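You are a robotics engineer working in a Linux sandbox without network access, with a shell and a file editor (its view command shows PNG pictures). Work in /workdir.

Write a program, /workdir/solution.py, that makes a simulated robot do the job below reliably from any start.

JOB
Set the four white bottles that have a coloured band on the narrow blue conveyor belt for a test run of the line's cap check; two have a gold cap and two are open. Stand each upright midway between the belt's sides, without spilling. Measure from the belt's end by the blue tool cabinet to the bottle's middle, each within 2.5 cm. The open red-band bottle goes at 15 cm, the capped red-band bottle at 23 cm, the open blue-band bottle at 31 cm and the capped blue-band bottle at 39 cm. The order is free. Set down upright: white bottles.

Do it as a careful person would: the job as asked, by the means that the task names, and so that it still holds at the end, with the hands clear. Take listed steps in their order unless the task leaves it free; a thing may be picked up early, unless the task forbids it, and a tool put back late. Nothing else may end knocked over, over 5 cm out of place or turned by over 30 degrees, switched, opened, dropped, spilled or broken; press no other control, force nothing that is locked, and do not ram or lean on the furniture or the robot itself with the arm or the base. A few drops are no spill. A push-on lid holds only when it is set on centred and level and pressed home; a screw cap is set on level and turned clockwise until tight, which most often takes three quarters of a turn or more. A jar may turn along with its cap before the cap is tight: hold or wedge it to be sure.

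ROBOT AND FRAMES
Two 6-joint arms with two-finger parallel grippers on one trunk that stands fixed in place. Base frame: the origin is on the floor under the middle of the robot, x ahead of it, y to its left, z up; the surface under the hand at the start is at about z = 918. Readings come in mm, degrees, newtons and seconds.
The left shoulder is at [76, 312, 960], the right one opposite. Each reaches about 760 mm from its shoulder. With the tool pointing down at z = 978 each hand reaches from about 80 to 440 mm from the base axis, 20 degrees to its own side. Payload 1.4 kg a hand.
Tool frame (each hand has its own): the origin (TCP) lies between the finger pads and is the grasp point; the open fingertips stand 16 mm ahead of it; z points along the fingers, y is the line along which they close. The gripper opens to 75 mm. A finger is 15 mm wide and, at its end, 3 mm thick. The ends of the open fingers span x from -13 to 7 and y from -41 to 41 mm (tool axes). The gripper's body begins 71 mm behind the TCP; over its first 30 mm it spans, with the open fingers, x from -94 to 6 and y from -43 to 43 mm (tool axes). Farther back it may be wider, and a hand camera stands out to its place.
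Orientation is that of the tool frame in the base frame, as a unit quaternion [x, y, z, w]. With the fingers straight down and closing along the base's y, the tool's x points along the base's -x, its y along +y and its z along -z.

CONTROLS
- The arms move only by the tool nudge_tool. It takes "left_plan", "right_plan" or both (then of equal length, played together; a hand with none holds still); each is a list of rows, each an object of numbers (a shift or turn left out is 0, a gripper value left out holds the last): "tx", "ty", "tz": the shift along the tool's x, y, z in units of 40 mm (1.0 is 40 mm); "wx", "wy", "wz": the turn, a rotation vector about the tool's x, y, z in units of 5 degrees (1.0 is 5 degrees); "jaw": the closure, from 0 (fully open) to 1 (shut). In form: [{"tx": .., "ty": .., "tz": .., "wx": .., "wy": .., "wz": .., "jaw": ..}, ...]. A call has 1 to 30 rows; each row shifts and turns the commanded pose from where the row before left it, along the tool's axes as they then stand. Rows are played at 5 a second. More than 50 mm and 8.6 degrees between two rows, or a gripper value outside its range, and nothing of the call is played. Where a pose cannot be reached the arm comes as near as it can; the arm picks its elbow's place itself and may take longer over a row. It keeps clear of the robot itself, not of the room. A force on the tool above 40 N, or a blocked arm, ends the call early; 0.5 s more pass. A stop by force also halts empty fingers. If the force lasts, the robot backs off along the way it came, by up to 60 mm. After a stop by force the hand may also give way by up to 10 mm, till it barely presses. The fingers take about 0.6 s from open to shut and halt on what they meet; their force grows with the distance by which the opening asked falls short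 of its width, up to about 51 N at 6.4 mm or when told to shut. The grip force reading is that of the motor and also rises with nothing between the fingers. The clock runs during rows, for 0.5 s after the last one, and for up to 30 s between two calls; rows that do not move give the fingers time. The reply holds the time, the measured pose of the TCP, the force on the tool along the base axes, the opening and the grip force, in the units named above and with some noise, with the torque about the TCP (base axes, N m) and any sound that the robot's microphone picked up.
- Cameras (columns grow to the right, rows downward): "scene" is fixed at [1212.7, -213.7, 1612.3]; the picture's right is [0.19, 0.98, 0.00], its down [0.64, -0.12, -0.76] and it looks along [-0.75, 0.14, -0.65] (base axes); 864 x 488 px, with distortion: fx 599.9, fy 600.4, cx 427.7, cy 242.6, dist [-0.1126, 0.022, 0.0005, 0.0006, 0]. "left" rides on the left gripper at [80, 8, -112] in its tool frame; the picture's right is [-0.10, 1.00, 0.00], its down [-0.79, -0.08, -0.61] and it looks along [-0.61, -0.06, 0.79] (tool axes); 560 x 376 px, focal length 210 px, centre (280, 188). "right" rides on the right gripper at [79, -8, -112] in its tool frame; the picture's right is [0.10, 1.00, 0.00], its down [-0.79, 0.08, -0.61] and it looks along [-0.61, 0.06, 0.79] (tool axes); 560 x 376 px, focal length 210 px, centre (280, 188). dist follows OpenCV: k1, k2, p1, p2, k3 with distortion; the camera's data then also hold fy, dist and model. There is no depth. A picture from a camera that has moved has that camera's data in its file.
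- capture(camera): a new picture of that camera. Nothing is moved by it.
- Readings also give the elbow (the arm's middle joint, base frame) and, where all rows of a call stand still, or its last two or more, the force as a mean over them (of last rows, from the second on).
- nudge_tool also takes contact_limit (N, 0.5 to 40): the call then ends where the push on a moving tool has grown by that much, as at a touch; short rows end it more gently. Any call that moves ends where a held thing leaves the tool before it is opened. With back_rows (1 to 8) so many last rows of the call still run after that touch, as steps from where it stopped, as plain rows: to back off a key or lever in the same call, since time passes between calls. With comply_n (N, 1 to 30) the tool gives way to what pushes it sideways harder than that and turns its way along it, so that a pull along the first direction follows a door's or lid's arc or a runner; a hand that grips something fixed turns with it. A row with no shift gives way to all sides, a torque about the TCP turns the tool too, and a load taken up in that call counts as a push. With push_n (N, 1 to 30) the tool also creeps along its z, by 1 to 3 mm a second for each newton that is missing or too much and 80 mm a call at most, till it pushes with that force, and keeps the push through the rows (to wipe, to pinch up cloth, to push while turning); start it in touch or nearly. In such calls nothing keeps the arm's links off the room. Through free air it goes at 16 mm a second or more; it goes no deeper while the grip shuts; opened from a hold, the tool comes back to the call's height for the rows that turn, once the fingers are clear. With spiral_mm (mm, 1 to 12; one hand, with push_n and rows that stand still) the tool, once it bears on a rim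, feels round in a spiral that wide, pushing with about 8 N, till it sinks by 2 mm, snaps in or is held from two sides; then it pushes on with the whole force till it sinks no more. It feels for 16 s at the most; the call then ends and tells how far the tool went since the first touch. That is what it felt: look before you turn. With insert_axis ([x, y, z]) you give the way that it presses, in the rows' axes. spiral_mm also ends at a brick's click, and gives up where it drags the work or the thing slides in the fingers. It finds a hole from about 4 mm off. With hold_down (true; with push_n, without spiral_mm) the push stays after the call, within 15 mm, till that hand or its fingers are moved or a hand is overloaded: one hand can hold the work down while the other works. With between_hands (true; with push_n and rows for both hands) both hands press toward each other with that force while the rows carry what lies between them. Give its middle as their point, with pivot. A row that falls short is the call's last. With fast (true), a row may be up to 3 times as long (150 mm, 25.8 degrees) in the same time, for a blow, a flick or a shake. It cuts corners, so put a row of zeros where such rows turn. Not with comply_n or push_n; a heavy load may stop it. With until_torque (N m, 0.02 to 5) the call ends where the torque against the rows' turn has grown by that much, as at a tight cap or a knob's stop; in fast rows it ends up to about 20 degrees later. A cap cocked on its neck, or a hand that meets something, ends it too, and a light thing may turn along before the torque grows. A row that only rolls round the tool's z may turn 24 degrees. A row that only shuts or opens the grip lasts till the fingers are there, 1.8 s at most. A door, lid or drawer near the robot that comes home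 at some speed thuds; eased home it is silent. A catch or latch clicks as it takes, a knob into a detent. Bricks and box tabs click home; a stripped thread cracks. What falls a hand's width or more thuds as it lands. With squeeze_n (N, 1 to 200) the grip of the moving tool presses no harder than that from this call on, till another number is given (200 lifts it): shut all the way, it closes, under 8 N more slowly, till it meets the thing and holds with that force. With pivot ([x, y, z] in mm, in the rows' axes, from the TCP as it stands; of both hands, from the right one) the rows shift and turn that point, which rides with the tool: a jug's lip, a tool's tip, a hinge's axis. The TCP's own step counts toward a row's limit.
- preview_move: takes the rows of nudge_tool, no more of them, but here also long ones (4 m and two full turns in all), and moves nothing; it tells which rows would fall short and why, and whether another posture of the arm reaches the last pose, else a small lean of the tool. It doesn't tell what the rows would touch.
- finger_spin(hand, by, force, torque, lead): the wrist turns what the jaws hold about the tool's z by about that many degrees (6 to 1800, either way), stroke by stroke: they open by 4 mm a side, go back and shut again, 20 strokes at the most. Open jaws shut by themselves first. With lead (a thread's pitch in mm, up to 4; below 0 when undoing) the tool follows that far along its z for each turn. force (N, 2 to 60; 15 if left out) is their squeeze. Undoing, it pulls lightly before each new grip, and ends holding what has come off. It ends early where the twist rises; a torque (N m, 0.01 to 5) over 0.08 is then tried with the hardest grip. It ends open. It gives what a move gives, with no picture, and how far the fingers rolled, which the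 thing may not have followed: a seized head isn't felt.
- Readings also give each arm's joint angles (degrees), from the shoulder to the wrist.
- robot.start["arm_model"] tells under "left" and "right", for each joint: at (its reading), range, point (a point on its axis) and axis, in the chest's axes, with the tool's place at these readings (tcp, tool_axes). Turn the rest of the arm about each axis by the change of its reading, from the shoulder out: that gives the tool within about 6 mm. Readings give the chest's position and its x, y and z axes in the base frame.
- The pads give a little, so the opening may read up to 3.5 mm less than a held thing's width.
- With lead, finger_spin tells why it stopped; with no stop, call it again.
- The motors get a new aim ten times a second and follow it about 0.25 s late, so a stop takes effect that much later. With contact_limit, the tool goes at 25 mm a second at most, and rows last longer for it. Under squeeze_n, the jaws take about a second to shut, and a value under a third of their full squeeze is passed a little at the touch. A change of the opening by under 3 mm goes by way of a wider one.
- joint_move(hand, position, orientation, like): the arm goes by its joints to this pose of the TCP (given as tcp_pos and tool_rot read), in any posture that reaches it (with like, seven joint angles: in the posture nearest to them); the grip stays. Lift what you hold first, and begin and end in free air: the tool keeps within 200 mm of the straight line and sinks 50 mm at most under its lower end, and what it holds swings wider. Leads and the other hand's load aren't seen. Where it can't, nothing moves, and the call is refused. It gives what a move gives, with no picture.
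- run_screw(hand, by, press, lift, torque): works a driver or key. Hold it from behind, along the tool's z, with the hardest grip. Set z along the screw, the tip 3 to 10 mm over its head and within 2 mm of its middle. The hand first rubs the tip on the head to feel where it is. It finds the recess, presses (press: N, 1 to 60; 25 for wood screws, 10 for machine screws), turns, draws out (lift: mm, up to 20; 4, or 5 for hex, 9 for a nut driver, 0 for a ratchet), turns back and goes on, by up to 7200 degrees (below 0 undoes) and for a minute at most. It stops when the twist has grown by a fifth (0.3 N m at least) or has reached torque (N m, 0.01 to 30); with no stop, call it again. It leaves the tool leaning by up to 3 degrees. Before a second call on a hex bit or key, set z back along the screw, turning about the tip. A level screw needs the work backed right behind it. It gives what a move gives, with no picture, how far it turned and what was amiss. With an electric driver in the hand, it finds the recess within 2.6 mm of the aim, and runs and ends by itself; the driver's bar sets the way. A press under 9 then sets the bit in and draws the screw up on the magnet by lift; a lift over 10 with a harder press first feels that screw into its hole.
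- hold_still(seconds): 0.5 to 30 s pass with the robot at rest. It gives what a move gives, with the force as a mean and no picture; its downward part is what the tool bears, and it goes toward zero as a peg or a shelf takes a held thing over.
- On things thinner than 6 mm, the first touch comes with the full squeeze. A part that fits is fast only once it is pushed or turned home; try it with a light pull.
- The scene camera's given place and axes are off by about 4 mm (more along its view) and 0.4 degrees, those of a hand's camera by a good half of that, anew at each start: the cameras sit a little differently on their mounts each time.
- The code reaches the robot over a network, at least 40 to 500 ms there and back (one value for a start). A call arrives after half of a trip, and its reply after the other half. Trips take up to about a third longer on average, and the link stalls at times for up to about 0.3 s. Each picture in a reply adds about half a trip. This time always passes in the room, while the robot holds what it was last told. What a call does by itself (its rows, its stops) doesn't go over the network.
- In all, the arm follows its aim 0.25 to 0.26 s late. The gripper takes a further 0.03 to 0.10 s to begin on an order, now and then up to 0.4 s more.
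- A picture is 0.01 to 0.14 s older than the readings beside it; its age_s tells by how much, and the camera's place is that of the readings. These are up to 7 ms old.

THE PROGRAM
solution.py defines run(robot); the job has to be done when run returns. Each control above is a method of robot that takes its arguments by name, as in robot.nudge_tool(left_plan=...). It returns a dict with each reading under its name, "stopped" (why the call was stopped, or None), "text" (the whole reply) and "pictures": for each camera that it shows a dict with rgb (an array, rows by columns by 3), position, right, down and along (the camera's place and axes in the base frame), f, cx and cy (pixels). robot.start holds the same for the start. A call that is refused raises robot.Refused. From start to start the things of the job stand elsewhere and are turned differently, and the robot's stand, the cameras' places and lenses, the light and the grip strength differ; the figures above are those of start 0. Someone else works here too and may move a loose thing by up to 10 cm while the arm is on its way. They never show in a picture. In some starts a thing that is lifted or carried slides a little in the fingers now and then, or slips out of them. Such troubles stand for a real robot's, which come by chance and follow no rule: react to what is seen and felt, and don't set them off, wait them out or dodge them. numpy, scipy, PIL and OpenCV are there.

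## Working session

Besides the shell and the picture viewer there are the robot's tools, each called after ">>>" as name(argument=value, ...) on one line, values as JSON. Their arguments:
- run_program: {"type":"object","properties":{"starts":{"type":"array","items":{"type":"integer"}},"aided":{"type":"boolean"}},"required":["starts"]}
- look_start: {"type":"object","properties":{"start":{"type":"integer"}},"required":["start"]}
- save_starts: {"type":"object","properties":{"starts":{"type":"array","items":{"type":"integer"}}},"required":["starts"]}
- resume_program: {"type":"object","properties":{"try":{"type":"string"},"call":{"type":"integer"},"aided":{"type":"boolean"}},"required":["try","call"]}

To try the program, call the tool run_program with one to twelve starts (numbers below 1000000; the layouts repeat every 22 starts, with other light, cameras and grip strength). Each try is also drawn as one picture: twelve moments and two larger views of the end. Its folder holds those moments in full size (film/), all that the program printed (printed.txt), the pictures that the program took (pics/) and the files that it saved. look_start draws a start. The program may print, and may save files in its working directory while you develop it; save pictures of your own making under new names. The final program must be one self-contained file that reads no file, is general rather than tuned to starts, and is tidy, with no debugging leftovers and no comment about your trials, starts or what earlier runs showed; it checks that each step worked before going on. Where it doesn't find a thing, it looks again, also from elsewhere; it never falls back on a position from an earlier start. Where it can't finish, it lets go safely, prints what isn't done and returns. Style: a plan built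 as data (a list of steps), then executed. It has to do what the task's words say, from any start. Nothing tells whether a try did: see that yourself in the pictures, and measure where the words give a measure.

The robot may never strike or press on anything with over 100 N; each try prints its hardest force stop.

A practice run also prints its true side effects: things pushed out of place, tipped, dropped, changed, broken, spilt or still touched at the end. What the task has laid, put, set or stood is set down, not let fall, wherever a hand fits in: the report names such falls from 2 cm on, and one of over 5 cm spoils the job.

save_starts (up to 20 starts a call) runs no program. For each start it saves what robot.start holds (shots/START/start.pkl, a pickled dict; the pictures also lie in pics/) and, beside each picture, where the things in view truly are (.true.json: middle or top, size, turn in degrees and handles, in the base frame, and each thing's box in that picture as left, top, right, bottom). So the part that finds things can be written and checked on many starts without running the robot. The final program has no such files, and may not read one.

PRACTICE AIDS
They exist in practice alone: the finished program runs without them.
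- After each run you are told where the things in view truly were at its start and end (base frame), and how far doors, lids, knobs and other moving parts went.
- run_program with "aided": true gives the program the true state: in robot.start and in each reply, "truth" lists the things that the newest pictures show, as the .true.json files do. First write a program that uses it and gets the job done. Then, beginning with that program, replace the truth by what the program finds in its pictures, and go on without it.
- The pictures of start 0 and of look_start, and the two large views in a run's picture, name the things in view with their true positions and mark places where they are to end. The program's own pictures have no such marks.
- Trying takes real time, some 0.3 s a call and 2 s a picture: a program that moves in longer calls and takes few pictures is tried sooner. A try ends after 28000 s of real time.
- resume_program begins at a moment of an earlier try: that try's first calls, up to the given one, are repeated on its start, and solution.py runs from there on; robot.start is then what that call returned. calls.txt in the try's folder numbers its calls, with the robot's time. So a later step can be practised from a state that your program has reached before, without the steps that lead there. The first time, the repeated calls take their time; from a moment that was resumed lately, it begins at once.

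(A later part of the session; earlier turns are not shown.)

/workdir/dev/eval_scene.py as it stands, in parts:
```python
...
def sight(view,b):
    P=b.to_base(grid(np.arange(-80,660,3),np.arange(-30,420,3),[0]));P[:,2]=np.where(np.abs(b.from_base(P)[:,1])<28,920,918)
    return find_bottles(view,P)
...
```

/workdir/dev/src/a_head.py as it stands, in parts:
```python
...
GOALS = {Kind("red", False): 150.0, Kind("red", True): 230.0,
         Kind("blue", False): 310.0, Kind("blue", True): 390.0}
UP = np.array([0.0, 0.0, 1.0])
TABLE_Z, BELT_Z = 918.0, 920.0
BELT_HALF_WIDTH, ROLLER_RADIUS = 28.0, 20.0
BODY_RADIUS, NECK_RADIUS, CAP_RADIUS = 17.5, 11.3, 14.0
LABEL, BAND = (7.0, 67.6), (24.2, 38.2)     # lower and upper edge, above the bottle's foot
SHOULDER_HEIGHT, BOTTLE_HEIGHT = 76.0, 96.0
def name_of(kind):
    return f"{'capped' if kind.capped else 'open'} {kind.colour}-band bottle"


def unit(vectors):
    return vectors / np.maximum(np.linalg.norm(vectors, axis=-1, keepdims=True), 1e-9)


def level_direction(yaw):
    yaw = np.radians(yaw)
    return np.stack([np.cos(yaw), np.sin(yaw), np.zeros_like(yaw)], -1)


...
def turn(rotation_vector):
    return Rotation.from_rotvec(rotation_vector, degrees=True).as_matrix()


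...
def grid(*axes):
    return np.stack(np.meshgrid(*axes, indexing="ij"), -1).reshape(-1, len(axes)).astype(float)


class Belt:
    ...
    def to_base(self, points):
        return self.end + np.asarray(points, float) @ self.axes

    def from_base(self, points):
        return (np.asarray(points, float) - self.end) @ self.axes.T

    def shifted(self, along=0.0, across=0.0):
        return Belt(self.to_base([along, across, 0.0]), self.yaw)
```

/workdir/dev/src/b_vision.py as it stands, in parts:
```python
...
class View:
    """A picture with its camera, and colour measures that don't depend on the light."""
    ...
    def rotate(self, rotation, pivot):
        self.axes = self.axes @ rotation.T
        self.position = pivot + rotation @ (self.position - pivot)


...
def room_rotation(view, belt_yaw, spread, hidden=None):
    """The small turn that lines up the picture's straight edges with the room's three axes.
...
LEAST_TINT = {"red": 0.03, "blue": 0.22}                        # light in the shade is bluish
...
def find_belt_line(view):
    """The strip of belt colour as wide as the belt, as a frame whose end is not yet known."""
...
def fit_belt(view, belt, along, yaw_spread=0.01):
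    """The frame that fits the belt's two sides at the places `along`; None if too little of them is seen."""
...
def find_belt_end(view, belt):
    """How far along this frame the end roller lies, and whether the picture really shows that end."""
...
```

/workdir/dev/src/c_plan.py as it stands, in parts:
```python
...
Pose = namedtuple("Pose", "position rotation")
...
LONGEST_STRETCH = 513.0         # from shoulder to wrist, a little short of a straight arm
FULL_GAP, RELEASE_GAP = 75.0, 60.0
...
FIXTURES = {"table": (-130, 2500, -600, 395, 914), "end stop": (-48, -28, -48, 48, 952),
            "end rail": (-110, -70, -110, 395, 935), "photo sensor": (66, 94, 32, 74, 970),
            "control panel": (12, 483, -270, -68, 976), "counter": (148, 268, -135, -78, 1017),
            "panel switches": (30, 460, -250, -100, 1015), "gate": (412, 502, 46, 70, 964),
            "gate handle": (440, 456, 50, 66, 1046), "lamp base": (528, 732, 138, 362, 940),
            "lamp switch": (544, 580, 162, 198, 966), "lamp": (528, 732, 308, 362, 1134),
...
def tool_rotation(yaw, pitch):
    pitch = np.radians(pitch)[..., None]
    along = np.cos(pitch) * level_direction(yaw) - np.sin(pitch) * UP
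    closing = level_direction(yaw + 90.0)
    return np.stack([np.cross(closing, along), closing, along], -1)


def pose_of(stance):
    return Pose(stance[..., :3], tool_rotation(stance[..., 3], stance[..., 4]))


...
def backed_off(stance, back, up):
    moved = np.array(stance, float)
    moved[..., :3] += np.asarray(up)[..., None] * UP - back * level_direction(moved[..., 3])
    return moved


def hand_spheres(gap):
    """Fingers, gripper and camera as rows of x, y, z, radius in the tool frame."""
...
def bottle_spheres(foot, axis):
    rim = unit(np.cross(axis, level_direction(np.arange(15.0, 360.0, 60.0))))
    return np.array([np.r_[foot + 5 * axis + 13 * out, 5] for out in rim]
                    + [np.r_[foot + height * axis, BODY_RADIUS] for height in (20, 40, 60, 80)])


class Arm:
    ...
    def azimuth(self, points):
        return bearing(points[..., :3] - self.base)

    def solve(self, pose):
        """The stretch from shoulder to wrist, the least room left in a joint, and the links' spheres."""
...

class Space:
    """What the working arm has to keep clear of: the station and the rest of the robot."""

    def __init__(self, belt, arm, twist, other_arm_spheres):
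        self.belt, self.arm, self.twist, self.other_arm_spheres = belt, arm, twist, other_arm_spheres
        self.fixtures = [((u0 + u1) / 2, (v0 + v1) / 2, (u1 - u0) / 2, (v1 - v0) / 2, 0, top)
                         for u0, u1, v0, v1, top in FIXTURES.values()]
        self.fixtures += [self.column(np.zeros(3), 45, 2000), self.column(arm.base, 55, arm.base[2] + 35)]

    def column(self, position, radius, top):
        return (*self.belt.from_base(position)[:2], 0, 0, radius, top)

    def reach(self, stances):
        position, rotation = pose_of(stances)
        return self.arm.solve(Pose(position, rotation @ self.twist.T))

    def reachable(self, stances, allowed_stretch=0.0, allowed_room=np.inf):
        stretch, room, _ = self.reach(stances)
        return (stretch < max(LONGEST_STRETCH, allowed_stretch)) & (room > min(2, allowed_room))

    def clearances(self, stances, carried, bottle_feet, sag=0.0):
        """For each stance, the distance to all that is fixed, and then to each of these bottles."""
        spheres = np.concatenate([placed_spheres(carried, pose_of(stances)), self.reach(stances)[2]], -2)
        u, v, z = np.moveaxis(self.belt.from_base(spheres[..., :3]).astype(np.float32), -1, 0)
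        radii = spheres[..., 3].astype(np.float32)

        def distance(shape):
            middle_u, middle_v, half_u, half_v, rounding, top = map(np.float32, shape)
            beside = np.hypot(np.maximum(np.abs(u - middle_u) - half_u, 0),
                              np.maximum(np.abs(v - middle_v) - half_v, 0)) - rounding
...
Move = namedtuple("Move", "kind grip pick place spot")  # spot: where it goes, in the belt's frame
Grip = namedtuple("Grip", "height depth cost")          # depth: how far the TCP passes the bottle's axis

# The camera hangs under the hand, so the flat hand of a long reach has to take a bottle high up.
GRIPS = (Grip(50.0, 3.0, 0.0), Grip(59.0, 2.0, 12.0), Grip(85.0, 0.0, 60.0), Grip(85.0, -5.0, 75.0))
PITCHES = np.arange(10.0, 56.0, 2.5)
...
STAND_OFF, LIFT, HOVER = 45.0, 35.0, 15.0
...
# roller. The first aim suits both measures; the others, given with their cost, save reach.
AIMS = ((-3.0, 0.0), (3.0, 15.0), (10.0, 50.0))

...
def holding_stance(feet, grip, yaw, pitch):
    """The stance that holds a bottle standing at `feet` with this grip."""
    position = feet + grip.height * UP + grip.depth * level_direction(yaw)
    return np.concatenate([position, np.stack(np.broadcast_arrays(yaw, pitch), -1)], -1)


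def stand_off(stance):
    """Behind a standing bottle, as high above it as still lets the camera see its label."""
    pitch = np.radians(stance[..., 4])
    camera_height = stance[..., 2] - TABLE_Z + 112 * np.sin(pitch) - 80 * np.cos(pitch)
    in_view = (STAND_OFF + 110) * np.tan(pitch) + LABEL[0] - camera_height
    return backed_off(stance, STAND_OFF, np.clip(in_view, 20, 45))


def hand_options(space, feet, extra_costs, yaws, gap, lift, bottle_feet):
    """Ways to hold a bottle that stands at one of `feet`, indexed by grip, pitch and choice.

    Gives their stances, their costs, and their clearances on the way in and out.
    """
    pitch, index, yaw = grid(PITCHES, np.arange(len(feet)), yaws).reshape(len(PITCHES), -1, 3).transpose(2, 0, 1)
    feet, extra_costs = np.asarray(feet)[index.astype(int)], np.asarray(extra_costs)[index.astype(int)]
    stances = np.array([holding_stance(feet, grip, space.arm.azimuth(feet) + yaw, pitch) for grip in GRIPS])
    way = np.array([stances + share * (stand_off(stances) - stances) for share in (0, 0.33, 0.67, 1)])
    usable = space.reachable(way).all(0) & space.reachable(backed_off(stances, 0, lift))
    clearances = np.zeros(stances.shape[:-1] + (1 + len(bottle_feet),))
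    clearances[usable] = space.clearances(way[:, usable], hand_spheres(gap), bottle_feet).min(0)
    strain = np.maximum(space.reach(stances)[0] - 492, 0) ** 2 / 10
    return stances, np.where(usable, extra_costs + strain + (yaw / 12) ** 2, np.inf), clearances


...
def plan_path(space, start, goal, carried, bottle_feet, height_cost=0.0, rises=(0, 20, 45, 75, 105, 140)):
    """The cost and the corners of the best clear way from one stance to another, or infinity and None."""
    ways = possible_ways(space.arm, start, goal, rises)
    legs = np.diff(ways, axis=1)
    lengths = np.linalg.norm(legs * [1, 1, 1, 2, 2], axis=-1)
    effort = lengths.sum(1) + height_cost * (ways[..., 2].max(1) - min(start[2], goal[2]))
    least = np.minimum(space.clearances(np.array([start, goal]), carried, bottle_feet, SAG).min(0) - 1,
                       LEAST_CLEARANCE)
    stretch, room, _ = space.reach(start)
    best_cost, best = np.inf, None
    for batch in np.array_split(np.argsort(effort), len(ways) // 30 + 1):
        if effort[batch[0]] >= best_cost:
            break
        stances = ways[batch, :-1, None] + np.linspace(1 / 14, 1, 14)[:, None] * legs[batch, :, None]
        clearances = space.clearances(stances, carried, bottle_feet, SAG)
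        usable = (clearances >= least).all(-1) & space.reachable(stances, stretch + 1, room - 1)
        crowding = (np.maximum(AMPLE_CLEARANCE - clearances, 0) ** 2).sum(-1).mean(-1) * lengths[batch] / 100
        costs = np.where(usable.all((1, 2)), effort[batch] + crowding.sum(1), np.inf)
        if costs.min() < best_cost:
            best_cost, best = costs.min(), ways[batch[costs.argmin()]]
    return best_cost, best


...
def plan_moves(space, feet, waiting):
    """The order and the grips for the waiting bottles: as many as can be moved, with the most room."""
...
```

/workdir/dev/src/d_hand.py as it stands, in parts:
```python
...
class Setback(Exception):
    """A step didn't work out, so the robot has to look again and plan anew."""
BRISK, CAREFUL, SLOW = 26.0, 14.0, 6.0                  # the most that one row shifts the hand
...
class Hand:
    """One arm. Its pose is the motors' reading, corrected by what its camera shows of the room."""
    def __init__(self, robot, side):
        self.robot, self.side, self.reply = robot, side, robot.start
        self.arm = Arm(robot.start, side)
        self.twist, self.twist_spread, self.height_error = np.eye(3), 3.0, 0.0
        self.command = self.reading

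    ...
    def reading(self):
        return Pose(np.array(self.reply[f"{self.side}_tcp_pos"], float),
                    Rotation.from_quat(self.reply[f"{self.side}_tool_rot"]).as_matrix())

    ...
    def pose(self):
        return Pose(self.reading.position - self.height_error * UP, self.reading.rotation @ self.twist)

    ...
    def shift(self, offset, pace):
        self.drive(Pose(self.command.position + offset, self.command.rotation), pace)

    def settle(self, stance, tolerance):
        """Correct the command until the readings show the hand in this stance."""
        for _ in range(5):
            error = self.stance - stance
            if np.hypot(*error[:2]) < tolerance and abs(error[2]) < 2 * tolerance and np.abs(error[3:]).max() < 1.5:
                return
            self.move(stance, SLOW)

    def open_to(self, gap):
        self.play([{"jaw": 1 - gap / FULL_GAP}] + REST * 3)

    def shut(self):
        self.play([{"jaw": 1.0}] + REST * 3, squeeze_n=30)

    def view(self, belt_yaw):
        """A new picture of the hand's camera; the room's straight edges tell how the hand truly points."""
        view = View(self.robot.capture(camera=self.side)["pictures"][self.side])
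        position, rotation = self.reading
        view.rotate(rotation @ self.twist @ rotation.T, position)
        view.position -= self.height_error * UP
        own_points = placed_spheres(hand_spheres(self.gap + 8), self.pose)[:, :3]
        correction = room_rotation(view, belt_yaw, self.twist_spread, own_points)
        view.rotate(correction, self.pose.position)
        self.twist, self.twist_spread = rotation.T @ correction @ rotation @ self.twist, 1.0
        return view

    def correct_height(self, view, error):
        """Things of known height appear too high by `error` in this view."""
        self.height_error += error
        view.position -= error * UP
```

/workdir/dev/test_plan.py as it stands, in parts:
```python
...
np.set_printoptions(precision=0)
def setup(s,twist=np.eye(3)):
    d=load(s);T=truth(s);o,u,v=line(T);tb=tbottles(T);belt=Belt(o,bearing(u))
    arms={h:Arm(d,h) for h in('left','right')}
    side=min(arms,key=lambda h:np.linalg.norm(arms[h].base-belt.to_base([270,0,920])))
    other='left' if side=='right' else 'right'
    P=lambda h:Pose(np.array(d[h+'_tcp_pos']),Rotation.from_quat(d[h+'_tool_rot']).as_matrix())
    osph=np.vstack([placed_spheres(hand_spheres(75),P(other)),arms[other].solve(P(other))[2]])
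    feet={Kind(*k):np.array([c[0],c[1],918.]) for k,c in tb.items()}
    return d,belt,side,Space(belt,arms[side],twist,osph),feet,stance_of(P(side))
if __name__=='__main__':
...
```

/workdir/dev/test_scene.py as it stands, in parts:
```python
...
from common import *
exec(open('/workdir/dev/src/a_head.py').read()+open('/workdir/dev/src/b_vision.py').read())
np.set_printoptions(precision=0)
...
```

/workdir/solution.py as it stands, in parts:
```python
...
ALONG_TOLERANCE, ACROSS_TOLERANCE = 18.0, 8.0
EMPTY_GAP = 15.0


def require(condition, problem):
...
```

```bash
cd /workdir; cp -r dev/src dev/src_v1; python - <<'E'
p='dev/src/c_plan.py';s=open(p).read()
old=s[s.index("class Space:"):s.index("    def reachable(self")]
new='''class Space:
    """What the working arm has to keep clear of: the station and the rest of the robot.

    The hand truly stands `offset` short of its reading, and is turned from it by `twist`.
    """

    def __init__(self, belt, arm, offset, twist, other_arm_spheres):
        self.belt, self.arm, self.offset, self.twist = belt, arm, offset, twist
        self.other_arm_spheres = other_arm_spheres
        self.fixtures = [((u0 + u1) / 2, (v0 + v1) / 2, (u1 - u0) / 2, (v1 - v0) / 2, 0, top)
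                         for u0, u1, v0, v1, top in FIXTURES.values()]
        self.fixtures += [self.column(np.zeros(3), 45, 2000), self.column(arm.base, 55, arm.base[2] + 35)]

    def column(self, position, radius, top):
        return (*self.belt.from_base(position)[:2], 0, 0, radius, top)

    def reach(self, stances):
        position, rotation = pose_of(stances)
        stretch, room, spheres = self.arm.solve(Pose(position + self.offset, rotation @ self.twist.T))
        return stretch, room, spheres - np.r_[self.offset, 0]

'''
s=s.replace(old,new)
s=s.replace('''Grip = namedtuple("Grip", "height depth cost")          # depth: how far the TCP passes the bottle's axis
''','''Grip = namedtuple("Grip", "height depth steepest cost")  # depth: how far the TCP passes the bottle's axis
''')
s=s.replace("GRIPS = (Grip(50.0, 3.0, 0.0), Grip(59.0, 2.0, 12.0), Grip(85.0, 0.0, 60.0), Grip(85.0, -5.0, 75.0))",
"GRIPS = (Grip(50, 3, 55, 0), Grip(59, 2, 55, 12), Grip(85, 0, 28, 60), Grip(85, -5, 18, 75))")
s=s.replace('''def hand_options(''','''def sight_clearances(stances, bottle_feet):
    """How far each bottle keeps from the line on which the hand's camera sees what is between the fingers."""
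    behind = -level_direction(stances[..., None, 3])
    to_bottles = (np.array(bottle_feet) - stances[..., None, :3]) * [1, 1, 0]
    back = np.clip((to_bottles * behind).sum(-1, keepdims=True), 40, 180)
    return np.linalg.norm(to_bottles - back * behind, axis=-1) - BODY_RADIUS - 5


def hand_options(''')
s=s.replace('''    clearances = np.zeros(stances.shape[:-1] + (1 + len(bottle_feet),))
    clearances[usable] = space.clearances(way[:, usable], hand_spheres(gap), bottle_feet).min(0)
''','''    usable &= np.array([pitch <= grip.steepest for grip in GRIPS])
    clearances = np.zeros(stances.shape[:-1] + (1 + len(bottle_feet),))
    clearances[usable] = space.clearances(way[:, usable], hand_spheres(gap), bottle_feet).min(0)
    clearances[..., 1:] = np.minimum(clearances[..., 1:], sight_clearances(stances, bottle_feet))
''')
s=s.replace('''    stretch, room, _ = space.reach(start)
''','''    stretch, room, _ = space.reach(np.array([start, goal]))
''').replace("space.reachable(stances, stretch + 1, room - 1)","space.reachable(stances, stretch.max() + 1, room[0] - 1)")
s=s.replace("AIMS = ((-3.0, 0.0), (3.0, 15.0), (10.0, 50.0))","AIMS = ((-2.0, 0.0), (4.0, 15.0), (11.0, 50.0))")
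open(p,'w').write(s)

p='dev/src/d_hand.py';s=open(p).read()
s=s.replace("self.twist, self.twist_spread, self.height_error = np.eye(3), 3.0, 0.0","self.twist, self.twist_spread = np.eye(3), 3.0\n        self.offset, self.offset_spread = np.zeros(3), 20.0")
s=s.replace("Pose(self.reading.position - self.height_error * UP,","Pose(self.reading.position - self.offset,")
s=s.replace("view.position -= self.height_error * UP","view.position -= self.offset")
old=s[s.index("    def correct_height("):]
new='''    def correct(self, error, view=None):
        """Things whose places are known appear shifted by `error` from this hand."""
        self.offset = self.offset + error
        if view:
            view.position -= error

    def locate(self, errors, doubts, view):
        """Correct the hand's place by the shifts, each as sure as `doubts` says, of several known things."""
        error = np.zeros(3)
        for width in np.array([4.0, 2.5, 1.5]) * self.offset_spread:    # a thing that was moved drops out
            trust = 1 / (1 + (np.linalg.norm((errors - error)[:, :2], axis=1, keepdims=True) / width) ** 4)
            weights = trust / doubts ** 2
            error = (weights * errors).sum(0) / (weights.sum(0) + 1 / (self.offset_spread * np.array([1, 1, 0.3])) ** 2)
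        self.correct(error, view)
        self.offset_spread = 6.0
        return error
'''
s=s.replace(old,new)
open(p,'w').write(s)
E
cat > dev/src/e_job.py <<'E'


# ---------------------------------------------------------------- the job

Held = namedtuple("Held", "kind foot axis")             # the bottle in the hand, in the tool frame

# A lookout faces the point (u, v), with the TCP this far from the arm's base, this high and this steep.
TABLE_LOOKOUTS = ((260, 220, 190, 1140, 55), (80, 220, 220, 1140, 55), (450, 200, 240, 1160, 55),
                  (150, 80, 360, 1130, 55), (400, 80, 360, 1130, 55))
END_LOOKOUTS = ((110, 0, 410, 1120, 50), (30, 0, 370, 1140, 50), (180, 0, 450, 1100, 50), (0, 0, 420, 1120, 50))
ABOVE_BOTTLES = TABLE_Z + BOTTLE_HEIGHT + 45            # a height of the TCP
LONGEST_LEG = 130.0
CLOSE_RANGE = 260.0                                     # within it the hand sees better than the scene camera
ALONG_TOLERANCE, ACROSS_TOLERANCE = 17.0, 8.0
EMPTY_GAP = 15.0


def require(condition, problem):
    if not condition:
        raise Setback(problem)


def distance(a, b):
    return np.hypot(*(a[:2] - b[:2]))


def identify(sightings, kinds, known_feet):
    """Tell the sightings apart by their tops, and by where each bottle was seen last."""
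    def stayed(sighting, kind):
        return kind in known_feet and distance(known_feet[kind], sighting.foot) < 20

    def evidence(sighting, kind):
        return 1.6 * stayed(sighting, kind) - abs(sighting.gold - kind.capped)

    found = {}
    for colour in LEAST_TINT:
        pair = [kind for kind in kinds if kind.colour == colour]
        seen = [s for s in sightings if s.colour == colour
                and s.quality > (0.5 if any(stayed(s, kind) for kind in pair) else 0.65)][:len(pair)]
        options = sorted(((sum(map(evidence, seen, order)), order)
                          for order in itertools.permutations(pair, len(seen))), reverse=True)
        if len(options) == 1 or options[0][0] > options[1][0] + 0.5:
            found.update(zip(options[0][1], seen))
    return found


class Job:
    """What is known of the station, and the steps that plans are made of.

    All places are those that the scene camera gives; the hand finds its own among them by sight.
    """

    def __init__(self, robot):
        self.robot = robot
        self.hands = [Hand(robot, side) for side in ("left", "right")]
        self.hand = self.belt = self.held = None
        self.scene_turn, self.end_known = np.eye(3), False
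        self.feet, self.in_sight = {}, set()

    # -------- seeing

    def picture(self, camera):
        view = View(self.robot.capture(camera=camera)["pictures"][camera])
        if camera == "scene":
            view.rotate(self.scene_turn, view.position)
        return view

    def on_surface(self, points):
        """These points, dropped onto the belt or the table."""
        on_belt = np.abs(self.belt.from_base(points)[..., 1:2]) < BELT_HALF_WIDTH
        return points * [1, 1, 0] + np.where(on_belt, BELT_Z, TABLE_Z) * UP

    def holds(self, kind):
        return bool(self.held) and self.held.kind == kind

    def held_foot(self):
        return self.hand.pose.position + self.hand.pose.rotation @ self.held.foot

    def is_in_place(self, kind):
        if kind not in self.feet or self.holds(kind):
            return False
        along, across, _ = self.belt.from_base(self.feet[kind])
        return abs(along - GOALS[kind]) < ALONG_TOLERANCE and abs(across) < ACROSS_TOLERANCE

    def standing_bottles(self, view, height_spread):
        """The sightings, by kind, of the bottles that stand on the table or the belt."""
        places = self.on_surface(self.belt.to_base(grid(np.arange(-80, 660, 3), np.arange(-30, 420, 3), [0])))
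        sightings = find_bottles(view, places, height_spread=height_spread)
        if self.held:
            to_held = self.held_foot() + BAND[0] * UP - view.position
            sightings = [s for s in sightings if s.colour != self.held.kind.colour
                         or np.linalg.norm(np.cross(to_held, unit(s.foot + BAND[0] * UP - view.position))) > 35]
        return identify(sightings, [kind for kind in GOALS if not self.holds(kind)], self.feet)

    def check_grip(self, view):
        """Measure how the bottle sits in the fingers now."""
        kind, foot, axis = self.held
        require(self.hand.gap > EMPTY_GAP, f"the {name_of(kind)} has left the fingers")
        changes = grid(np.arange(-24, 25, 6), np.arange(-42, 10, 3), np.arange(-9, 10, 3))  # tilt, slide, depth
        rotations = self.hand.pose.rotation @ turn(changes[:, :1] * [0, 1, 0])
        feet = foot + changes[:, 1:2] * axis + changes[:, 2:] * np.cross([0, -1, 0], axis)
        sightings = find_bottles(view, self.hand.pose.position + np.einsum("nij,nj->ni", rotations, feet),
                                 rotations @ axis, height_spread=5.0, tilt_spread=6.0)
        sighting = next((s for s in sightings if s.colour == kind.colour), None)
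        require(sighting, f"the {name_of(kind)} isn't seen in the fingers")
        position, rotation = self.hand.pose
        self.held = Held(kind, (sighting.foot - position) @ rotation, sighting.axis @ rotation)

    def held_in_scene(self, scene):
        """Where the scene picture shows the held bottle's foot, as a list of one place or none."""
        steps = np.arange(-18, 19, 3)
        sightings = find_bottles(scene, self.held_foot() + grid(steps, steps, [0]), self.hand.pose.rotation @ self.held.axis)
        return [s.foot for s in sightings if s.colour == self.held.kind.colour and s.quality > 0.55][:1]

    def look(self):
        """Look with both cameras, and bring the places of the bottles and of the hand up to date.

        Gives the hand's view and its sightings of standing bottles.
        """
        scene, view = self.picture("scene"), self.hand.view(self.belt.yaw)
        if self.held:
            self.check_grip(view)
        from_scene = self.standing_bottles(scene, 0.1)
        self.feet.update({kind: self.on_surface(sighting.foot) for kind, sighting in from_scene.items()})
        seen = self.standing_bottles(view, 5.0)
        ranges = {kind: np.linalg.norm(sighting.foot - view.position) for kind, sighting in seen.items()}
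        marks = [(s.foot - self.feet[kind], [1.5 + ranges[kind] / 80] * 2 + [s.height_doubt + 0.3])
                 for kind, s in seen.items() if kind in self.feet]
        if self.held:
            marks += [(self.held_foot() - foot, [3.5, 3.5, np.inf]) for foot in self.held_in_scene(scene)]
        error = self.hand.locate(*map(np.array, zip(*marks)), view) if marks else np.zeros(3)
        for kind, sighting in seen.items():
            foot = self.on_surface(sighting.foot - error)
            if ranges[kind] < CLOSE_RANGE or kind not in self.feet or (
                    kind not in from_scene and distance(foot, self.feet[kind]) > 15):
                self.feet[kind] = foot
        self.in_sight = set(from_scene) | set(seen)
        return view, seen

    def close_look(self, kind):
        """The sighting of the bottle that should stand in front of the hand."""
        expected = self.feet[kind]
        sighting = self.look()[1].get(kind) or self.look()[1].get(kind)
        require(sighting and distance(self.feet[kind], expected) < 20, f"the {name_of(kind)} isn't where it was")
        return sighting

    # -------- getting about

    def space(self):
        idle = next(hand for hand in self.hands if hand is not self.hand)
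        return Space(self.belt, self.hand.arm, self.hand.offset, self.hand.twist, idle.spheres())

    def obstacles(self):
        return [foot for kind, foot in self.feet.items() if not self.holds(kind)]

    def is_free(self, stance, gap, apart_from=None):
        """Whether the hand all but reaches this stance and has room there."""
        space, others = self.space(), [foot for kind, foot in self.feet.items() if kind != apart_from]
        return (space.reachable(stance, LONGEST_STRETCH + 6)
                and space.clearances(stance, hand_spheres(gap), others).min() > 3)

    def route(self, goal):
        """Stances on a clear way to the goal, close enough together to keep the arm's sag small."""
        carried = hand_spheres(self.hand.gap)
        if self.held:
            carried = np.vstack([carried, bottle_spheres(self.held.foot, self.held.axis)])
        _, corners = plan_path(self.space(), self.hand.stance, goal, carried, self.obstacles(), 6 if self.held else 0)
        require(corners is not None, "there is no clear way")
        stances = []
        for start, end in zip(corners, corners[1:]):
            count = int(np.ceil((np.linalg.norm((end - start) * [1, 1, 1, 2, 2]) - 3) / LONGEST_LEG))
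            stances += list(np.linspace(start, end, count + 1)[1:])
        return stances

    def travel(self, goal, pace=BRISK):
        for stance in self.route(goal):
            self.hand.move(stance, pace)

    def go_to_lookout(self, u, v, radius, height, pitch):
        yaw = self.hand.arm.azimuth(self.belt.to_base([u, v, 0]))
        self.travel(np.r_[(self.hand.arm.base + radius * level_direction(yaw))[:2], height, yaw, pitch])

    # -------- handling the held bottle

    def stance_for(self, foot, yaw):
        """The stance in which the held bottle is upright with its foot at this point."""
        pitch = np.degrees(np.arctan2(-self.held.axis[2], -self.held.axis[0]))
        return np.r_[foot - tool_rotation(yaw, pitch) @ self.held.foot, yaw, pitch]

    def carry_to(self, foot, yaw):
        """Bring the held bottle low over a place, making a new way whenever something has shifted."""
        kind = self.held.kind
        for _ in range(6):
            require(self.is_free(self.stance_for(foot, yaw), RELEASE_GAP, kind),
                    f"the {name_of(kind)} can't be set down there as it is held")
            if self.held_foot()[2] < TABLE_Z + HOVER:
                self.hand.move(backed_off(self.hand.stance, 0, TABLE_Z + LIFT - self.held_foot()[2]), SLOW)
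            grip, obstacles = self.held.foot, dict(self.feet)
            for stance in self.route(self.stance_for(foot + HOVER * UP, yaw)):
                self.hand.move(stance, CAREFUL if stance[2] > self.hand.stance[2] - 10 else SLOW)
                self.look()
                if np.linalg.norm(self.held.foot - grip) > 4 or any(
                        distance(place, obstacles.get(other, np.zeros(3))) > 12 for other, place in self.feet.items()):
                    break
            else:
                return
        raise Setback(f"the {name_of(kind)} doesn't arrive")

    def lower_onto(self, foot, yaw):
        """Lower the held bottle till the hand stops sinking, and take the pressure off again."""
        self.hand.settle(self.stance_for(foot + HOVER * UP, yaw), 2.0)
        self.hand.move(self.stance_for(foot + 4 * UP, yaw), SLOW)
        pressed = 0.0                                   # how far the command has sunk without the hand
        for _ in range(12):
            before = self.held_foot()
            aside = (foot - before) * [1, 1, 0] if pressed < 3 else np.zeros(3)
            self.hand.shift(0.5 * aside - 4 * UP, SLOW)
            height = self.held_foot()[2] - foot[2]
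            sunk = before[2] - self.held_foot()[2]
            pressed = max(pressed + 4 - sunk, 0)
            if sunk < 1 and pressed > (9 if height < 6 else 20):
                self.hand.correct((height - RIM_TOUCH) * UP)
                self.hand.shift((pressed - 3) * UP, SLOW)
                return
        raise Setback(f"the {name_of(self.held.kind)} doesn't come to rest")

    def let_go(self):
        """Open the fingers and draw them back from the standing bottle."""
        self.feet[self.held.kind] = self.on_surface(self.held_foot())
        self.held = None
        self.hand.open_to(RELEASE_GAP)
        self.hand.move(stand_off(self.hand.stance), CAREFUL)

    # -------- steps: getting the picture

    def find_belt(self):
        """Find the belt, and take the arm that is nearer to the bottles' places."""
        for hand in [None] + 2 * self.hands:
            if self.belt:
                return
            if hand:
                hand.rise(hand.stance[2] + 40, 50)
            view = self.picture(hand.side if hand else "scene")
            belt = belt_in(view)[0]
            if belt:
                rotation = room_rotation(view, belt.yaw, 2.0 if hand else 0.5)
                view.rotate(rotation, view.position)
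                self.belt, end_shown = belt_in(view)
                if not hand:
                    self.scene_turn, self.end_known = rotation, end_shown
            if self.belt:
                middle = self.belt.to_base([np.mean(list(GOALS.values())), 0, 0])
                self.hand = min(self.hands, key=lambda hand: distance(hand.arm.base, middle))
                self.feet = {kind: s.foot for kind, s in self.standing_bottles(self.picture("scene"), 0.1).items()}
        require(self.belt, "the belt isn't found")

    def free_hand(self):
        """Stand whatever is still held on a safe spot, and raise the empty hand above the bottles."""
        if self.held and self.hand.gap > EMPTY_GAP:
            yaw, here = self.hand.stance[3], self.on_surface(self.held_foot())
            if not 80 < self.belt.from_base(here)[1] < 370 and self.held.kind in self.feet:
                here = self.feet.pop(self.held.kind)
                yaw = self.hand.arm.azimuth(here)
                self.carry_to(here, yaw)
            self.lower_onto(here, yaw)
        if self.held:
            self.let_go()
        if self.hand.stance[2] < ABOVE_BOTTLES + 20:
            self.hand.rise(ABOVE_BOTTLES + 25, 55)
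        self.hand.open_to(FULL_GAP)

    def find_bottles(self):
        """Find all four bottles, from as many lookouts as that takes."""
        found = set()
        for lookout in TABLE_LOOKOUTS:
            self.go_to_lookout(*lookout)
            located = bool(self.look()[1])
            found |= self.in_sight
            if located and len(found) == len(GOALS):
                break
        self.feet = {kind: foot for kind, foot in self.feet.items() if kind in found}
        require(found, "no bottle is found")

    def find_end(self):
        """If the scene camera doesn't show the belt's end, look for it till two of the hand's views agree."""
        ends = []
        for lookout in END_LOOKOUTS:
            if self.end_known:
                return
            self.go_to_lookout(*lookout)
            view = self.look()[0]
            fit = fit_belt(view, self.belt, np.arange(0, 480, 5))
            along, shown = find_belt_end(view, fit) if fit else (0.0, False)
            if shown:
                ends.append(along)
                agreeing = [other for other in ends if abs(other - along) < 8]
                if len(agreeing) > 1:
                    sides = fit if distance(fit.end, self.belt.end) > 12 else self.belt
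                    self.belt, self.end_known = sides.shifted(np.mean(agreeing)), True
        require(self.end_known, "the belt's end can't be made out")

    # -------- steps: moving one bottle

    def check_move(self, move):
        foot = backed_off(move.pick, move.grip.depth, 0)
        require(move.kind in self.feet and distance(self.feet[move.kind], foot) < 20,
                f"the {name_of(move.kind)} isn't where it was")
        require(self.is_free(self.pick_stance(move), FULL_GAP, move.kind)
                and self.is_free(move.place, RELEASE_GAP, move.kind), "something has come in the way")

    def pick_stance(self, move):
        return holding_stance(self.feet[move.kind], move.grip, *move.pick[3:])

    def approach(self, move):
        """Come over the bottle, see that all is as planned, and go down behind it."""
        self.check_move(move)
        for back, pitch in ((70, np.clip(move.pick[4] + 10, 38, 55)), (STAND_OFF, move.pick[4])):
            above = np.r_[backed_off(move.pick, back, 0)[:2], ABOVE_BOTTLES, move.pick[3], pitch]
            if self.is_free(above, FULL_GAP):
                self.travel(above)
                break
        self.look()
        self.check_move(move)
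        self.travel(stand_off(self.pick_stance(move)), CAREFUL)

    def grasp(self, move):
        """Bring the fingers round the bottle by sight and shut them."""
        if abs(self.close_look(move.kind).gold - move.kind.capped) > 0.7:
            self.feet = {kind._replace(capped=kind.capped != (kind.colour == move.kind.colour)): foot
                         for kind, foot in self.feet.items()}
            raise Setback(f"the two {move.kind.colour}-band bottles were mistaken for each other")
        self.check_move(move)
        self.hand.settle(stand_off(self.pick_stance(move)), 4.0)
        self.hand.move(backed_off(self.pick_stance(move), 3, 3), CAREFUL)
        for _ in range(3):
            self.close_look(move.kind)
            error = self.hand.stance - self.pick_stance(move)
            if np.hypot(*error[:2]) < 2.5 and abs(error[2]) < 4:
                break
            self.hand.settle(self.pick_stance(move), 1.5)
        position, rotation = self.hand.pose
        self.held = Held(move.kind, (self.feet[move.kind] - position) @ rotation, UP @ rotation)
        self.hand.shut()
        radius = BODY_RADIUS if move.grip.height < SHOULDER_HEIGHT else CAP_RADIUS if move.kind.capped else NECK_RADIUS
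        require(abs(self.hand.gap + 1 - 2 * radius) < 5, f"the fingers haven't shut well on the {name_of(move.kind)}")

    def lift(self, move):
        self.hand.move(backed_off(self.hand.stance, 0, LIFT), SLOW)
        self.look()

    def carry(self, move):
        self.carry_to(self.belt.to_base(move.spot), move.place[3])

    def set_down(self, move):
        """Stand the bottle on the belt, again if the pictures then show it off its place."""
        for allowed in (3.5, 3.5, 4.5, ACROSS_TOLERANCE - 2):
            self.lower_onto(self.belt.to_base(move.spot), move.place[3])
            height = self.held_foot()[2]
            view = self.look()[0]
            self.hand.correct((self.held_foot()[2] - height) * UP, view)
            fit = fit_belt(view, self.belt, move.spot[0] + np.arange(-140, 141, 4))
            if fit:
                self.hand.correct(fit.end - self.belt.end)
            along, across, _ = self.belt.from_base(self.held_foot()) - move.spot
            if abs(across) < allowed and abs(along) < 1.5 * allowed:
                return
            self.hand.move(self.stance_for(self.held_foot() + HOVER * UP, move.place[3]), SLOW)
        raise Setback(f"the {name_of(move.kind)} doesn't get to the belt's middle")

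    def release(self, move):
        self.let_go()
        self.close_look(move.kind)


Step = namedtuple("Step", "action arguments", defaults=[()])

SURVEY = [Step(Job.find_belt), Step(Job.free_hand), Step(Job.find_bottles), Step(Job.find_end)]
MOST_PLANS = 10


def make_plan(job):
    """The steps that take the bottles which aren't yet in place to the belt."""
    moves = plan_moves(job.space(), job.feet, [kind for kind in job.feet if not job.is_in_place(kind)])
    require(moves, "no bottle that is left can be taken")
    plan = []
    for move in moves:
        plan += [Step(Job.find_bottles)] if plan else []
        plan += [Step(action, (move,))
                 for action in (Job.approach, Job.grasp, Job.lift, Job.carry, Job.set_down, Job.release)]
        plan += [Step(Job.free_hand)]
    return plan


def execute(job, plan):
    for step in plan:
        step.action(job, *step.arguments)


def run(robot):
    job = Job(robot)
    for plans_left in range(MOST_PLANS, -1, -1):
        try:
            execute(job, SURVEY)
            if all(map(job.is_in_place, GOALS)) or not plans_left:
                break
            execute(job, make_plan(job))
        except (Setback, robot.Refused) as problem:
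            print(f"Looking again, as {problem}.")
    for kind, along in GOALS.items():
        print(f"{'Done' if job.is_in_place(kind) else 'NOT DONE'}: the {name_of(kind)} at {along / 10:.0f} cm.")
E
python - <<'E'
p='/workdir/dev/src/e_job.py';s=open(p).read()
s=s.replace("EMPTY_GAP = 15.0\n","EMPTY_GAP = 15.0\nRIM_TOUCH = 0.5                                         # a held bottle leans a little and lands on its rim\n")
open(p,'w').write(s)
p='/workdir/dev/src/d_hand.py';s=open(p).read()
s=s.replace('''    def settle(self''','''    def rise(self, height, steepest):
        """Go straight up; the wrist can't keep the fingers steep as it does."""
        x, y, _, yaw, pitch = self.stance
        self.move(np.array([x, y, height, yaw, min(pitch, steepest)]), CAREFUL)

    def settle(self''')
open(p,'w').write(s)
p='/workdir/dev/src/b_vision.py';s=open(p).read()
s+='''

def belt_in(view):
    """The belt's frame as this picture alone shows it, or None, and whether it shows the belt's end."""
    line = find_belt_line(view)
    fit = line and fit_belt(view, line.shifted(find_belt_end(view, line)[0]), np.arange(0, 900, 8), yaw_spread=1)
    if not fit:
        return None, False
    along, shown = find_belt_end(view, fit)
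    return fit.shifted(along), shown
'''
open(p,'w').write(s)
p='/workdir/dev/test_plan.py';s=open(p).read()
s=s.replace("Space(belt,arms[side],twist,osph)","Space(belt,arms[side],offset,twist,osph)").replace("def setup(s,twist=np.eye(3)):","def setup(s,twist=np.eye(3),offset=np.zeros(3)):")
open(p,'w').write(s)
E
python dev/test_plan.py | cut -c1-150
```

```text
0 right start [ 496. -297. 1034.    1.   62.] base [400. 620.] 4 4 10.1s
    bc [315. 328.] grip (59, 2) pitch 32.5 yaw 20 -30 aim -2 stretch 485 clr 31.0 20.0 carry 37 0.5s
    ro [208. 135.] grip (59, 2) pitch 27.5 yaw -30 12 aim -2 stretch 493 clr 28.0 27.0 carry 37 0.2s
    rc [257. 286.] grip (50, 3) pitch 32.5 yaw 0 6 aim 4 stretch 480 clr 36.0 29.0 carry 37 0.3s
    bo [482. 184.] grip (85, 0) pitch 27.5 yaw -20 -6 aim -2 stretch 459 clr 33.0 19.0 carry 37 0.3s
1 right start [ 496. -297. 1034.    1.   62.] base [400. 620.] 4 4 9.4s
    bc [290. 278.] grip (59, 2) pitch 32.5 yaw 30 -30 aim -2 stretch 485 clr 27.0 20.0 carry 37 0.2s
    rc [209. 319.] grip (50, 3) pitch 35.0 yaw 0 0 aim -2 stretch 491 clr 40.0 38.0 carry 37 0.3s
    bo [457. 257.] grip (50, 3) pitch 32.5 yaw -30 -6 aim -2 stretch 467 clr 32.0 17.0 carry 37 0.3s
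    ro [148. 233.] grip (59, 2) pitch 27.5 yaw 0 -18 aim -2 stretch 498 clr 28.0 18.0 carry 37 0.2s
2 right start [ 498. -298. 1038.    0.   61.] base [350. 620.] 4 4 22.7s
    rc [165. 285.] grip (50, 3) pitch 37.5 yaw -70 0 aim -2 stretch 490 clr 29.0 40.0 carry 37 2.0s
    bc [220. 247.] grip (59, 2) pitch 35.0 yaw 0 -30 aim -2 stretch 495 clr 47.0 20.0 carry 37 0.3s
    bo [396. 178.] grip (50, 3) pitch 32.5 yaw 0 -6 aim -2 stretch 461 clr 32.0 17.0 carry 37 0.3s
    ro [ 39. 151.] grip (59, 2) pitch 27.5 yaw 0 -30 aim -2 stretch 497 clr 28.0 23.0 carry 37 1.2s
3 right start [ 171. -535. 1037.   -1.   90.] base [300. 620.] 4 4 7.8s
    bc [269. 278.] grip (59, 2) pitch 40.0 yaw 70 -18 aim -2 stretch 505 clr 17.0 17.0 carry 37 0.4s
    rc [204. 307.] grip (50, 3) pitch 40.0 yaw 0 0 aim -2 stretch 493 clr 39.0 41.0 carry 37 0.5s
    bo [403. 110.] grip (59, 2) pitch 35.0 yaw -10 0 aim -2 stretch 472 clr 36.0 19.0 carry 37 0.3s
    ro [170. 240.] grip (59, 2) pitch 30.0 yaw 0 -30 aim -2 stretch 493 clr 35.0 24.0 carry 37 0.2s
4 left start [ 306.  298. 1032.   -0.   90.] base [200. 620.] 4 4 6.5s
    rc [217. 355.] grip (50, 3) pitch 40.0 yaw -20 0 aim -2 stretch 490 clr 39.0 41.0 carry 37 0.3s
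    bc [325. 311.] grip (59, 2) pitch 27.5 yaw 0 -18 aim -2 stretch 478 clr 49.0 21.0 carry 37 0.5s
    bo [359. 237.] grip (50, 3) pitch 32.5 yaw 0 12 aim -2 stretch 472 clr 32.0 17.0 carry 37 0.2s
    ro [ 86. 222.] grip (50, 3) pitch 35.0 yaw 0 -30 aim -2 stretch 493 clr 38.0 23.0 carry 37 0.2s
5 right start [ 237. -463. 1035.   -0.   90.] base [420. 576.] 4 4 10.4s
    bc [233. 238.] grip (59, 2) pitch 30.0 yaw 20 -30 aim -2 stretch 437 clr 35.0 19.0 carry 37 0.3s
    ro [149. 222.] grip (50, 3) pitch 35.0 yaw 30 12 aim -2 stretch 488 clr 38.0 26.0 carry 37 0.3s
    rc [164. 356.] grip (50, 3) pitch 42.5 yaw 0 12 aim 4 stretch 489 clr 39.0 28.0 carry 37 0.4s
    bo [426. 178.] grip (59, 2) pitch 35.0 yaw 0 -12 aim -2 stretch 445 clr 47.0 13.0 carry 37 0.4s
6 right start [ 497. -298. 1038.    1.   61.] base [520. 575.] 4 4 9.2s
    bc [372. 322.] grip (59, 2) pitch 32.5 yaw -20 -30 aim -2 stretch 458 clr 38.0 12.0 carry 37 0.7s
    rc [174. 300.] grip (50, 3) pitch 35.0 yaw -30 0 aim -2 stretch 492 clr 34.0 33.0 carry 37 0.7s
    bo [404. 238.] grip (50, 3) pitch 32.5 yaw 0 -18 aim -2 stretch 461 clr 32.0 17.0 carry 37 0.5s
    ro [156. 238.] grip (85, 0) pitch 17.5 yaw 0 -30 aim -2 stretch 502 clr 29.0 24.0 carry 37 0.3s
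7 right start [ 496. -298. 1036.    0.   61.] base [350. 620.] 4 4 11.3s
    ro [157. 192.] grip (50, 3) pitch 32.5 yaw -20 12 aim 4 stretch 491 clr 32.0 30.0 carry 37 0.3s
    rc [249. 355.] grip (50, 3) pitch 35.0 yaw -20 12 aim 4 stretch 482 clr 40.0 23.0 carry 37 0.5s
    bc [301. 251.] grip (59, 2) pitch 35.0 yaw 0 -30 aim -2 stretch 495 clr 47.0 20.0 carry 37 0.3s
    bo [409. 150.] grip (50, 3) pitch 32.5 yaw 0 -6 aim -2 stretch 461 clr 32.0 11.0 carry 37 0.4s
8 left start [ 306.  300. 1033.   -1.   90.] base [400. 620.] 4 4 11.1s
    ro [122. 215.] grip (59, 2) pitch 27.5 yaw -30 12 aim -2 stretch 493 clr 28.0 27.0 carry 37 0.5s
    rc [234. 291.] grip (50, 3) pitch 32.5 yaw -70 6 aim 4 stretch 480 clr 27.0 29.0 carry 37 0.3s
    bc [302. 263.] grip (59, 2) pitch 32.5 yaw 0 -30 aim -2 stretch 485 clr 41.0 20.0 carry 37 0.3s
    bo [472. 163.] grip (59, 2) pitch 30.0 yaw 0 -6 aim -2 stretch 459 clr 28.0 14.0 carry 37 0.3s
9 right start [ 497. -300. 1037.    0.   61.] base [400. 620.] 4 4 14.2s
    bc [309. 283.] grip (59, 2) pitch 32.5 yaw 0 -30 aim -2 stretch 485 clr 47.0 20.0 carry 37 0.6s
    rc [193. 254.] grip (50, 3) pitch 35.0 yaw 0 0 aim -2 stretch 491 clr 38.0 38.0 carry 37 0.5s
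    bo [396. 143.] grip (50, 3) pitch 32.5 yaw 0 -6 aim -2 stretch 467 clr 32.0 17.0 carry 37 0.5s
    ro [ 35. 217.] grip (59, 2) pitch 27.5 yaw 0 -18 aim -2 stretch 498 clr 28.0 18.0 carry 37 1.2s
10 right start [ 497. -302. 1038.    0.   61.] base [350. 620.] 4 4 10.5s
    rc [175. 359.] grip (50, 3) pitch 37.5 yaw 0 0 aim -2 stretch 490 clr 40.0 40.0 carry 37 0.4s
    bo [334. 115.] grip (50, 3) pitch 32.5 yaw 20 18 aim 4 stretch 469 clr 32.0 29.0 carry 37 0.4s
    bc [314. 312.] grip (59, 2) pitch 32.5 yaw 0 -12 aim -2 stretch 467 clr 46.0 8.0 carry 37 0.7s
    ro [ 98. 245.] grip (59, 2) pitch 27.5 yaw 0 -30 aim -2 stretch 497 clr 28.0 23.0 carry 37 0.4s
11 left start [ 306.  302. 1033.    0.   90.] base [200. 620.] 4 4 8.6s
    bo [392. 237.] grip (50, 3) pitch 37.5 yaw 10 0 aim -2 stretch 488 clr 35.0 40.0 carry 37 0.4s
    bc [278. 360.] grip (59, 2) pitch 35.0 yaw 20 0 aim -2 stretch 497 clr 30.0 11.0 carry 37 1.1s
    rc [256. 296.] grip (50, 3) pitch 32.5 yaw 0 -18 aim -2 stretch 468 clr 40.0 23.0 carry 37 0.5s
    ro [ 32. 258.] grip (50, 3) pitch 35.0 yaw 0 -30 aim -2 stretch 493 clr 38.0 23.0 carry 37 0.5s
12 right start [ 496. -298. 1035.    0.   61.] base [300. 620.] 4 4 12.1s
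    bc [283. 260.] grip (59, 2) pitch 30.0 yaw 0 -30 aim -2 stretch 482 clr 35.0 21.0 carry 37 0.3s
    ro [130. 182.] grip (50, 3) pitch 32.5 yaw 20 24 aim -2 stretch 491 clr 32.0 26.0 carry 37 0.3s
    rc [176. 362.] grip (50, 3) pitch 37.5 yaw -10 18 aim 4 stretch 490 clr 40.0 28.0 carry 37 0.4s
    bo [459. 189.] grip (59, 2) pitch 35.0 yaw 0 0 aim -2 stretch 472 clr 36.0 13.0 carry 37 0.4s
13 left start [ 239.  461. 1034.    0.   90.] base [ 81. 575.] 4 4 9.1s
    rc [297. 346.] grip (50, 3) pitch 42.5 yaw 0 6 aim -2 stretch 477 clr 39.0 41.0 carry 37 0.3s
    bc [423. 345.] grip (59, 2) pitch 32.5 yaw 0 -12 aim -2 stretch 495 clr 46.0 21.0 carry 37 0.3s
    bo [492. 221.] grip (59, 2) pitch 32.5 yaw -30 24 aim -2 stretch 476 clr 29.0 19.0 carry 37 0.2s
    ro [136. 219.] grip (50, 3) pitch 37.5 yaw 0 -18 aim -2 stretch 450 clr 40.0 23.0 carry 37 0.3s
14 right start [ 494. -302. 1035.   -0.   62.] base [400. 620.] 4 4 9.4s
    ro [165. 226.] grip (59, 2) pitch 27.5 yaw -20 12 aim -2 stretch 493 clr 28.0 27.0 carry 37 0.3s
    rc [272. 353.] grip (50, 3) pitch 35.0 yaw 10 6 aim 4 stretch 490 clr 37.0 28.0 carry 37 0.3s
    bc [367. 295.] grip (59, 2) pitch 32.5 yaw 0 -30 aim -2 stretch 485 clr 37.0 20.0 carry 37 0.3s
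    bo [469. 270.] grip (50, 3) pitch 32.5 yaw -40 -6 aim -2 stretch 466 clr 24.0 12.0 carry 37 0.2s
15 right start [ 497. -302. 1035.   -0.   61.] base [350. 620.] 4 4 14.6s
    bc [264. 290.] grip (59, 2) pitch 35.0 yaw 0 -30 aim -2 stretch 495 clr 38.0 20.0 carry 37 0.2s
    ro [119.  90.] grip (50, 3) pitch 32.5 yaw 30 12 aim 4 stretch 491 clr 29.0 30.0 carry 37 1.0s
    rc [160. 292.] grip (50, 3) pitch 35.0 yaw 0 12 aim 4 stretch 483 clr 40.0 23.0 carry 37 0.9s
    bo [404. 246.] grip (50, 3) pitch 32.5 yaw 0 -6 aim -2 stretch 462 clr 32.0 11.0 carry 37 0.4s
16 right start [ 496. -303. 1034.   -0.   62.] base [400. 620.] 4 4 8.3s
    ro [121. 131.] grip (59, 2) pitch 27.5 yaw 20 12 aim -2 stretch 493 clr 28.0 27.0 carry 37 0.3s
    rc [214. 304.] grip (50, 3) pitch 32.5 yaw -10 6 aim 4 stretch 480 clr 40.0 29.0 carry 37 0.4s
    bc [349. 363.] grip (59, 2) pitch 32.5 yaw -30 -30 aim -2 stretch 485 clr 41.0 20.0 carry 37 0.4s
    bo [448. 159.] grip (50, 3) pitch 32.5 yaw 0 -6 aim -2 stretch 466 clr 32.0 12.0 carry 37 0.4s
17 right start [ 496. -303. 1036.   -0.   61.] base [300. 620.] 4 4 7.5s
    rc [232. 238.] grip (59, 2) pitch 42.5 yaw -20 0 aim -2 stretch 506 clr 14.0 43.0 carry 37 0.3s
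    bc [254. 325.] grip (59, 2) pitch 30.0 yaw -20 -30 aim -2 stretch 482 clr 45.0 21.0 carry 37 0.3s
    bo [311. 212.] grip (59, 2) pitch 35.0 yaw 0 0 aim -2 stretch 472 clr 47.0 19.0 carry 37 0.2s
    ro [ 72. 127.] grip (59, 2) pitch 30.0 yaw -20 -30 aim -2 stretch 493 clr 32.0 24.0 carry 37 0.3s
18 left start [ 306.  301. 1033.   -0.   90.] base [400. 620.] 4 4 6.8s
    bc [285. 257.] grip (59, 2) pitch 32.5 yaw 0 -30 aim -2 stretch 485 clr 41.0 20.0 carry 37 0.2s
    rc [111. 234.] grip (50, 3) pitch 35.0 yaw 0 0 aim -2 stretch 491 clr 38.0 38.0 carry 37 0.4s
    bo [397. 131.] grip (50, 3) pitch 32.5 yaw 0 -6 aim -2 stretch 466 clr 32.0 17.0 carry 37 0.3s
    ro [ 49. 143.] grip (59, 2) pitch 27.5 yaw 0 -18 aim -2 stretch 497 clr 28.0 18.0 carry 37 0.4s
19 right start [ 238. -461. 1034.   -0.   90.] base [450. 670.] 4 4 7.7s
    ro [135. 251.] grip (85, -5) pitch 15.0 yaw 0 0 aim 11 stretch 507 clr 23.0 25.0 carry 37 0.5s
    rc [304. 349.] grip (85, 0) pitch 17.5 yaw -40 0 aim 4 stretch 494 clr 31.0 18.0 carry 37 0.3s
    bc [371. 299.] grip (59, 2) pitch 22.5 yaw 0 -30 aim -2 stretch 500 clr 36.0 17.0 carry 37 0.3s
    bo [461. 246.] grip (85, 0) pitch 20.0 yaw -30 -12 aim -2 stretch 489 clr 32.0 18.0 carry 37 0.2s
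20 right start [ 499. -299. 1036.    0.   61.] base [400. 620.] 4 4 7.8s
    bc [274. 325.] grip (59, 2) pitch 32.5 yaw 0 -30 aim -2 stretch 485 clr 49.0 20.0 carry 37 0.2s
    rc [187. 240.] grip (50, 3) pitch 35.0 yaw 0 0 aim -2 stretch 491 clr 38.0 38.0 carry 37 0.2s
    bo [419. 150.] grip (50, 3) pitch 32.5 yaw 0 -6 aim -2 stretch 466 clr 32.0 17.0 carry 37 0.2s
    ro [ 67. 165.] grip (59, 2) pitch 27.5 yaw 0 -18 aim -2 stretch 497 clr 28.0 18.0 carry 37 0.3s
21 right start [ 497. -301. 1038.    0.   61.] base [300. 620.] 4 4 6.2s
    ro [185. 185.] grip (50, 3) pitch 32.5 yaw -30 24 aim -2 stretch 491 clr 32.0 26.0 carry 37 0.2s
    rc [222. 356.] grip (50, 3) pitch 37.5 yaw -20 18 aim 4 stretch 490 clr 38.0 28.0 carry 37 0.2s
    bc [311. 306.] grip (59, 2) pitch 32.5 yaw 0 -30 aim -2 stretch 491 clr 48.0 21.0 carry 37 0.2s
    bo [501. 263.] grip (59, 2) pitch 37.5 yaw -70 0 aim -2 stretch 482 clr 12.0 13.0 carry 37 0.2s
```

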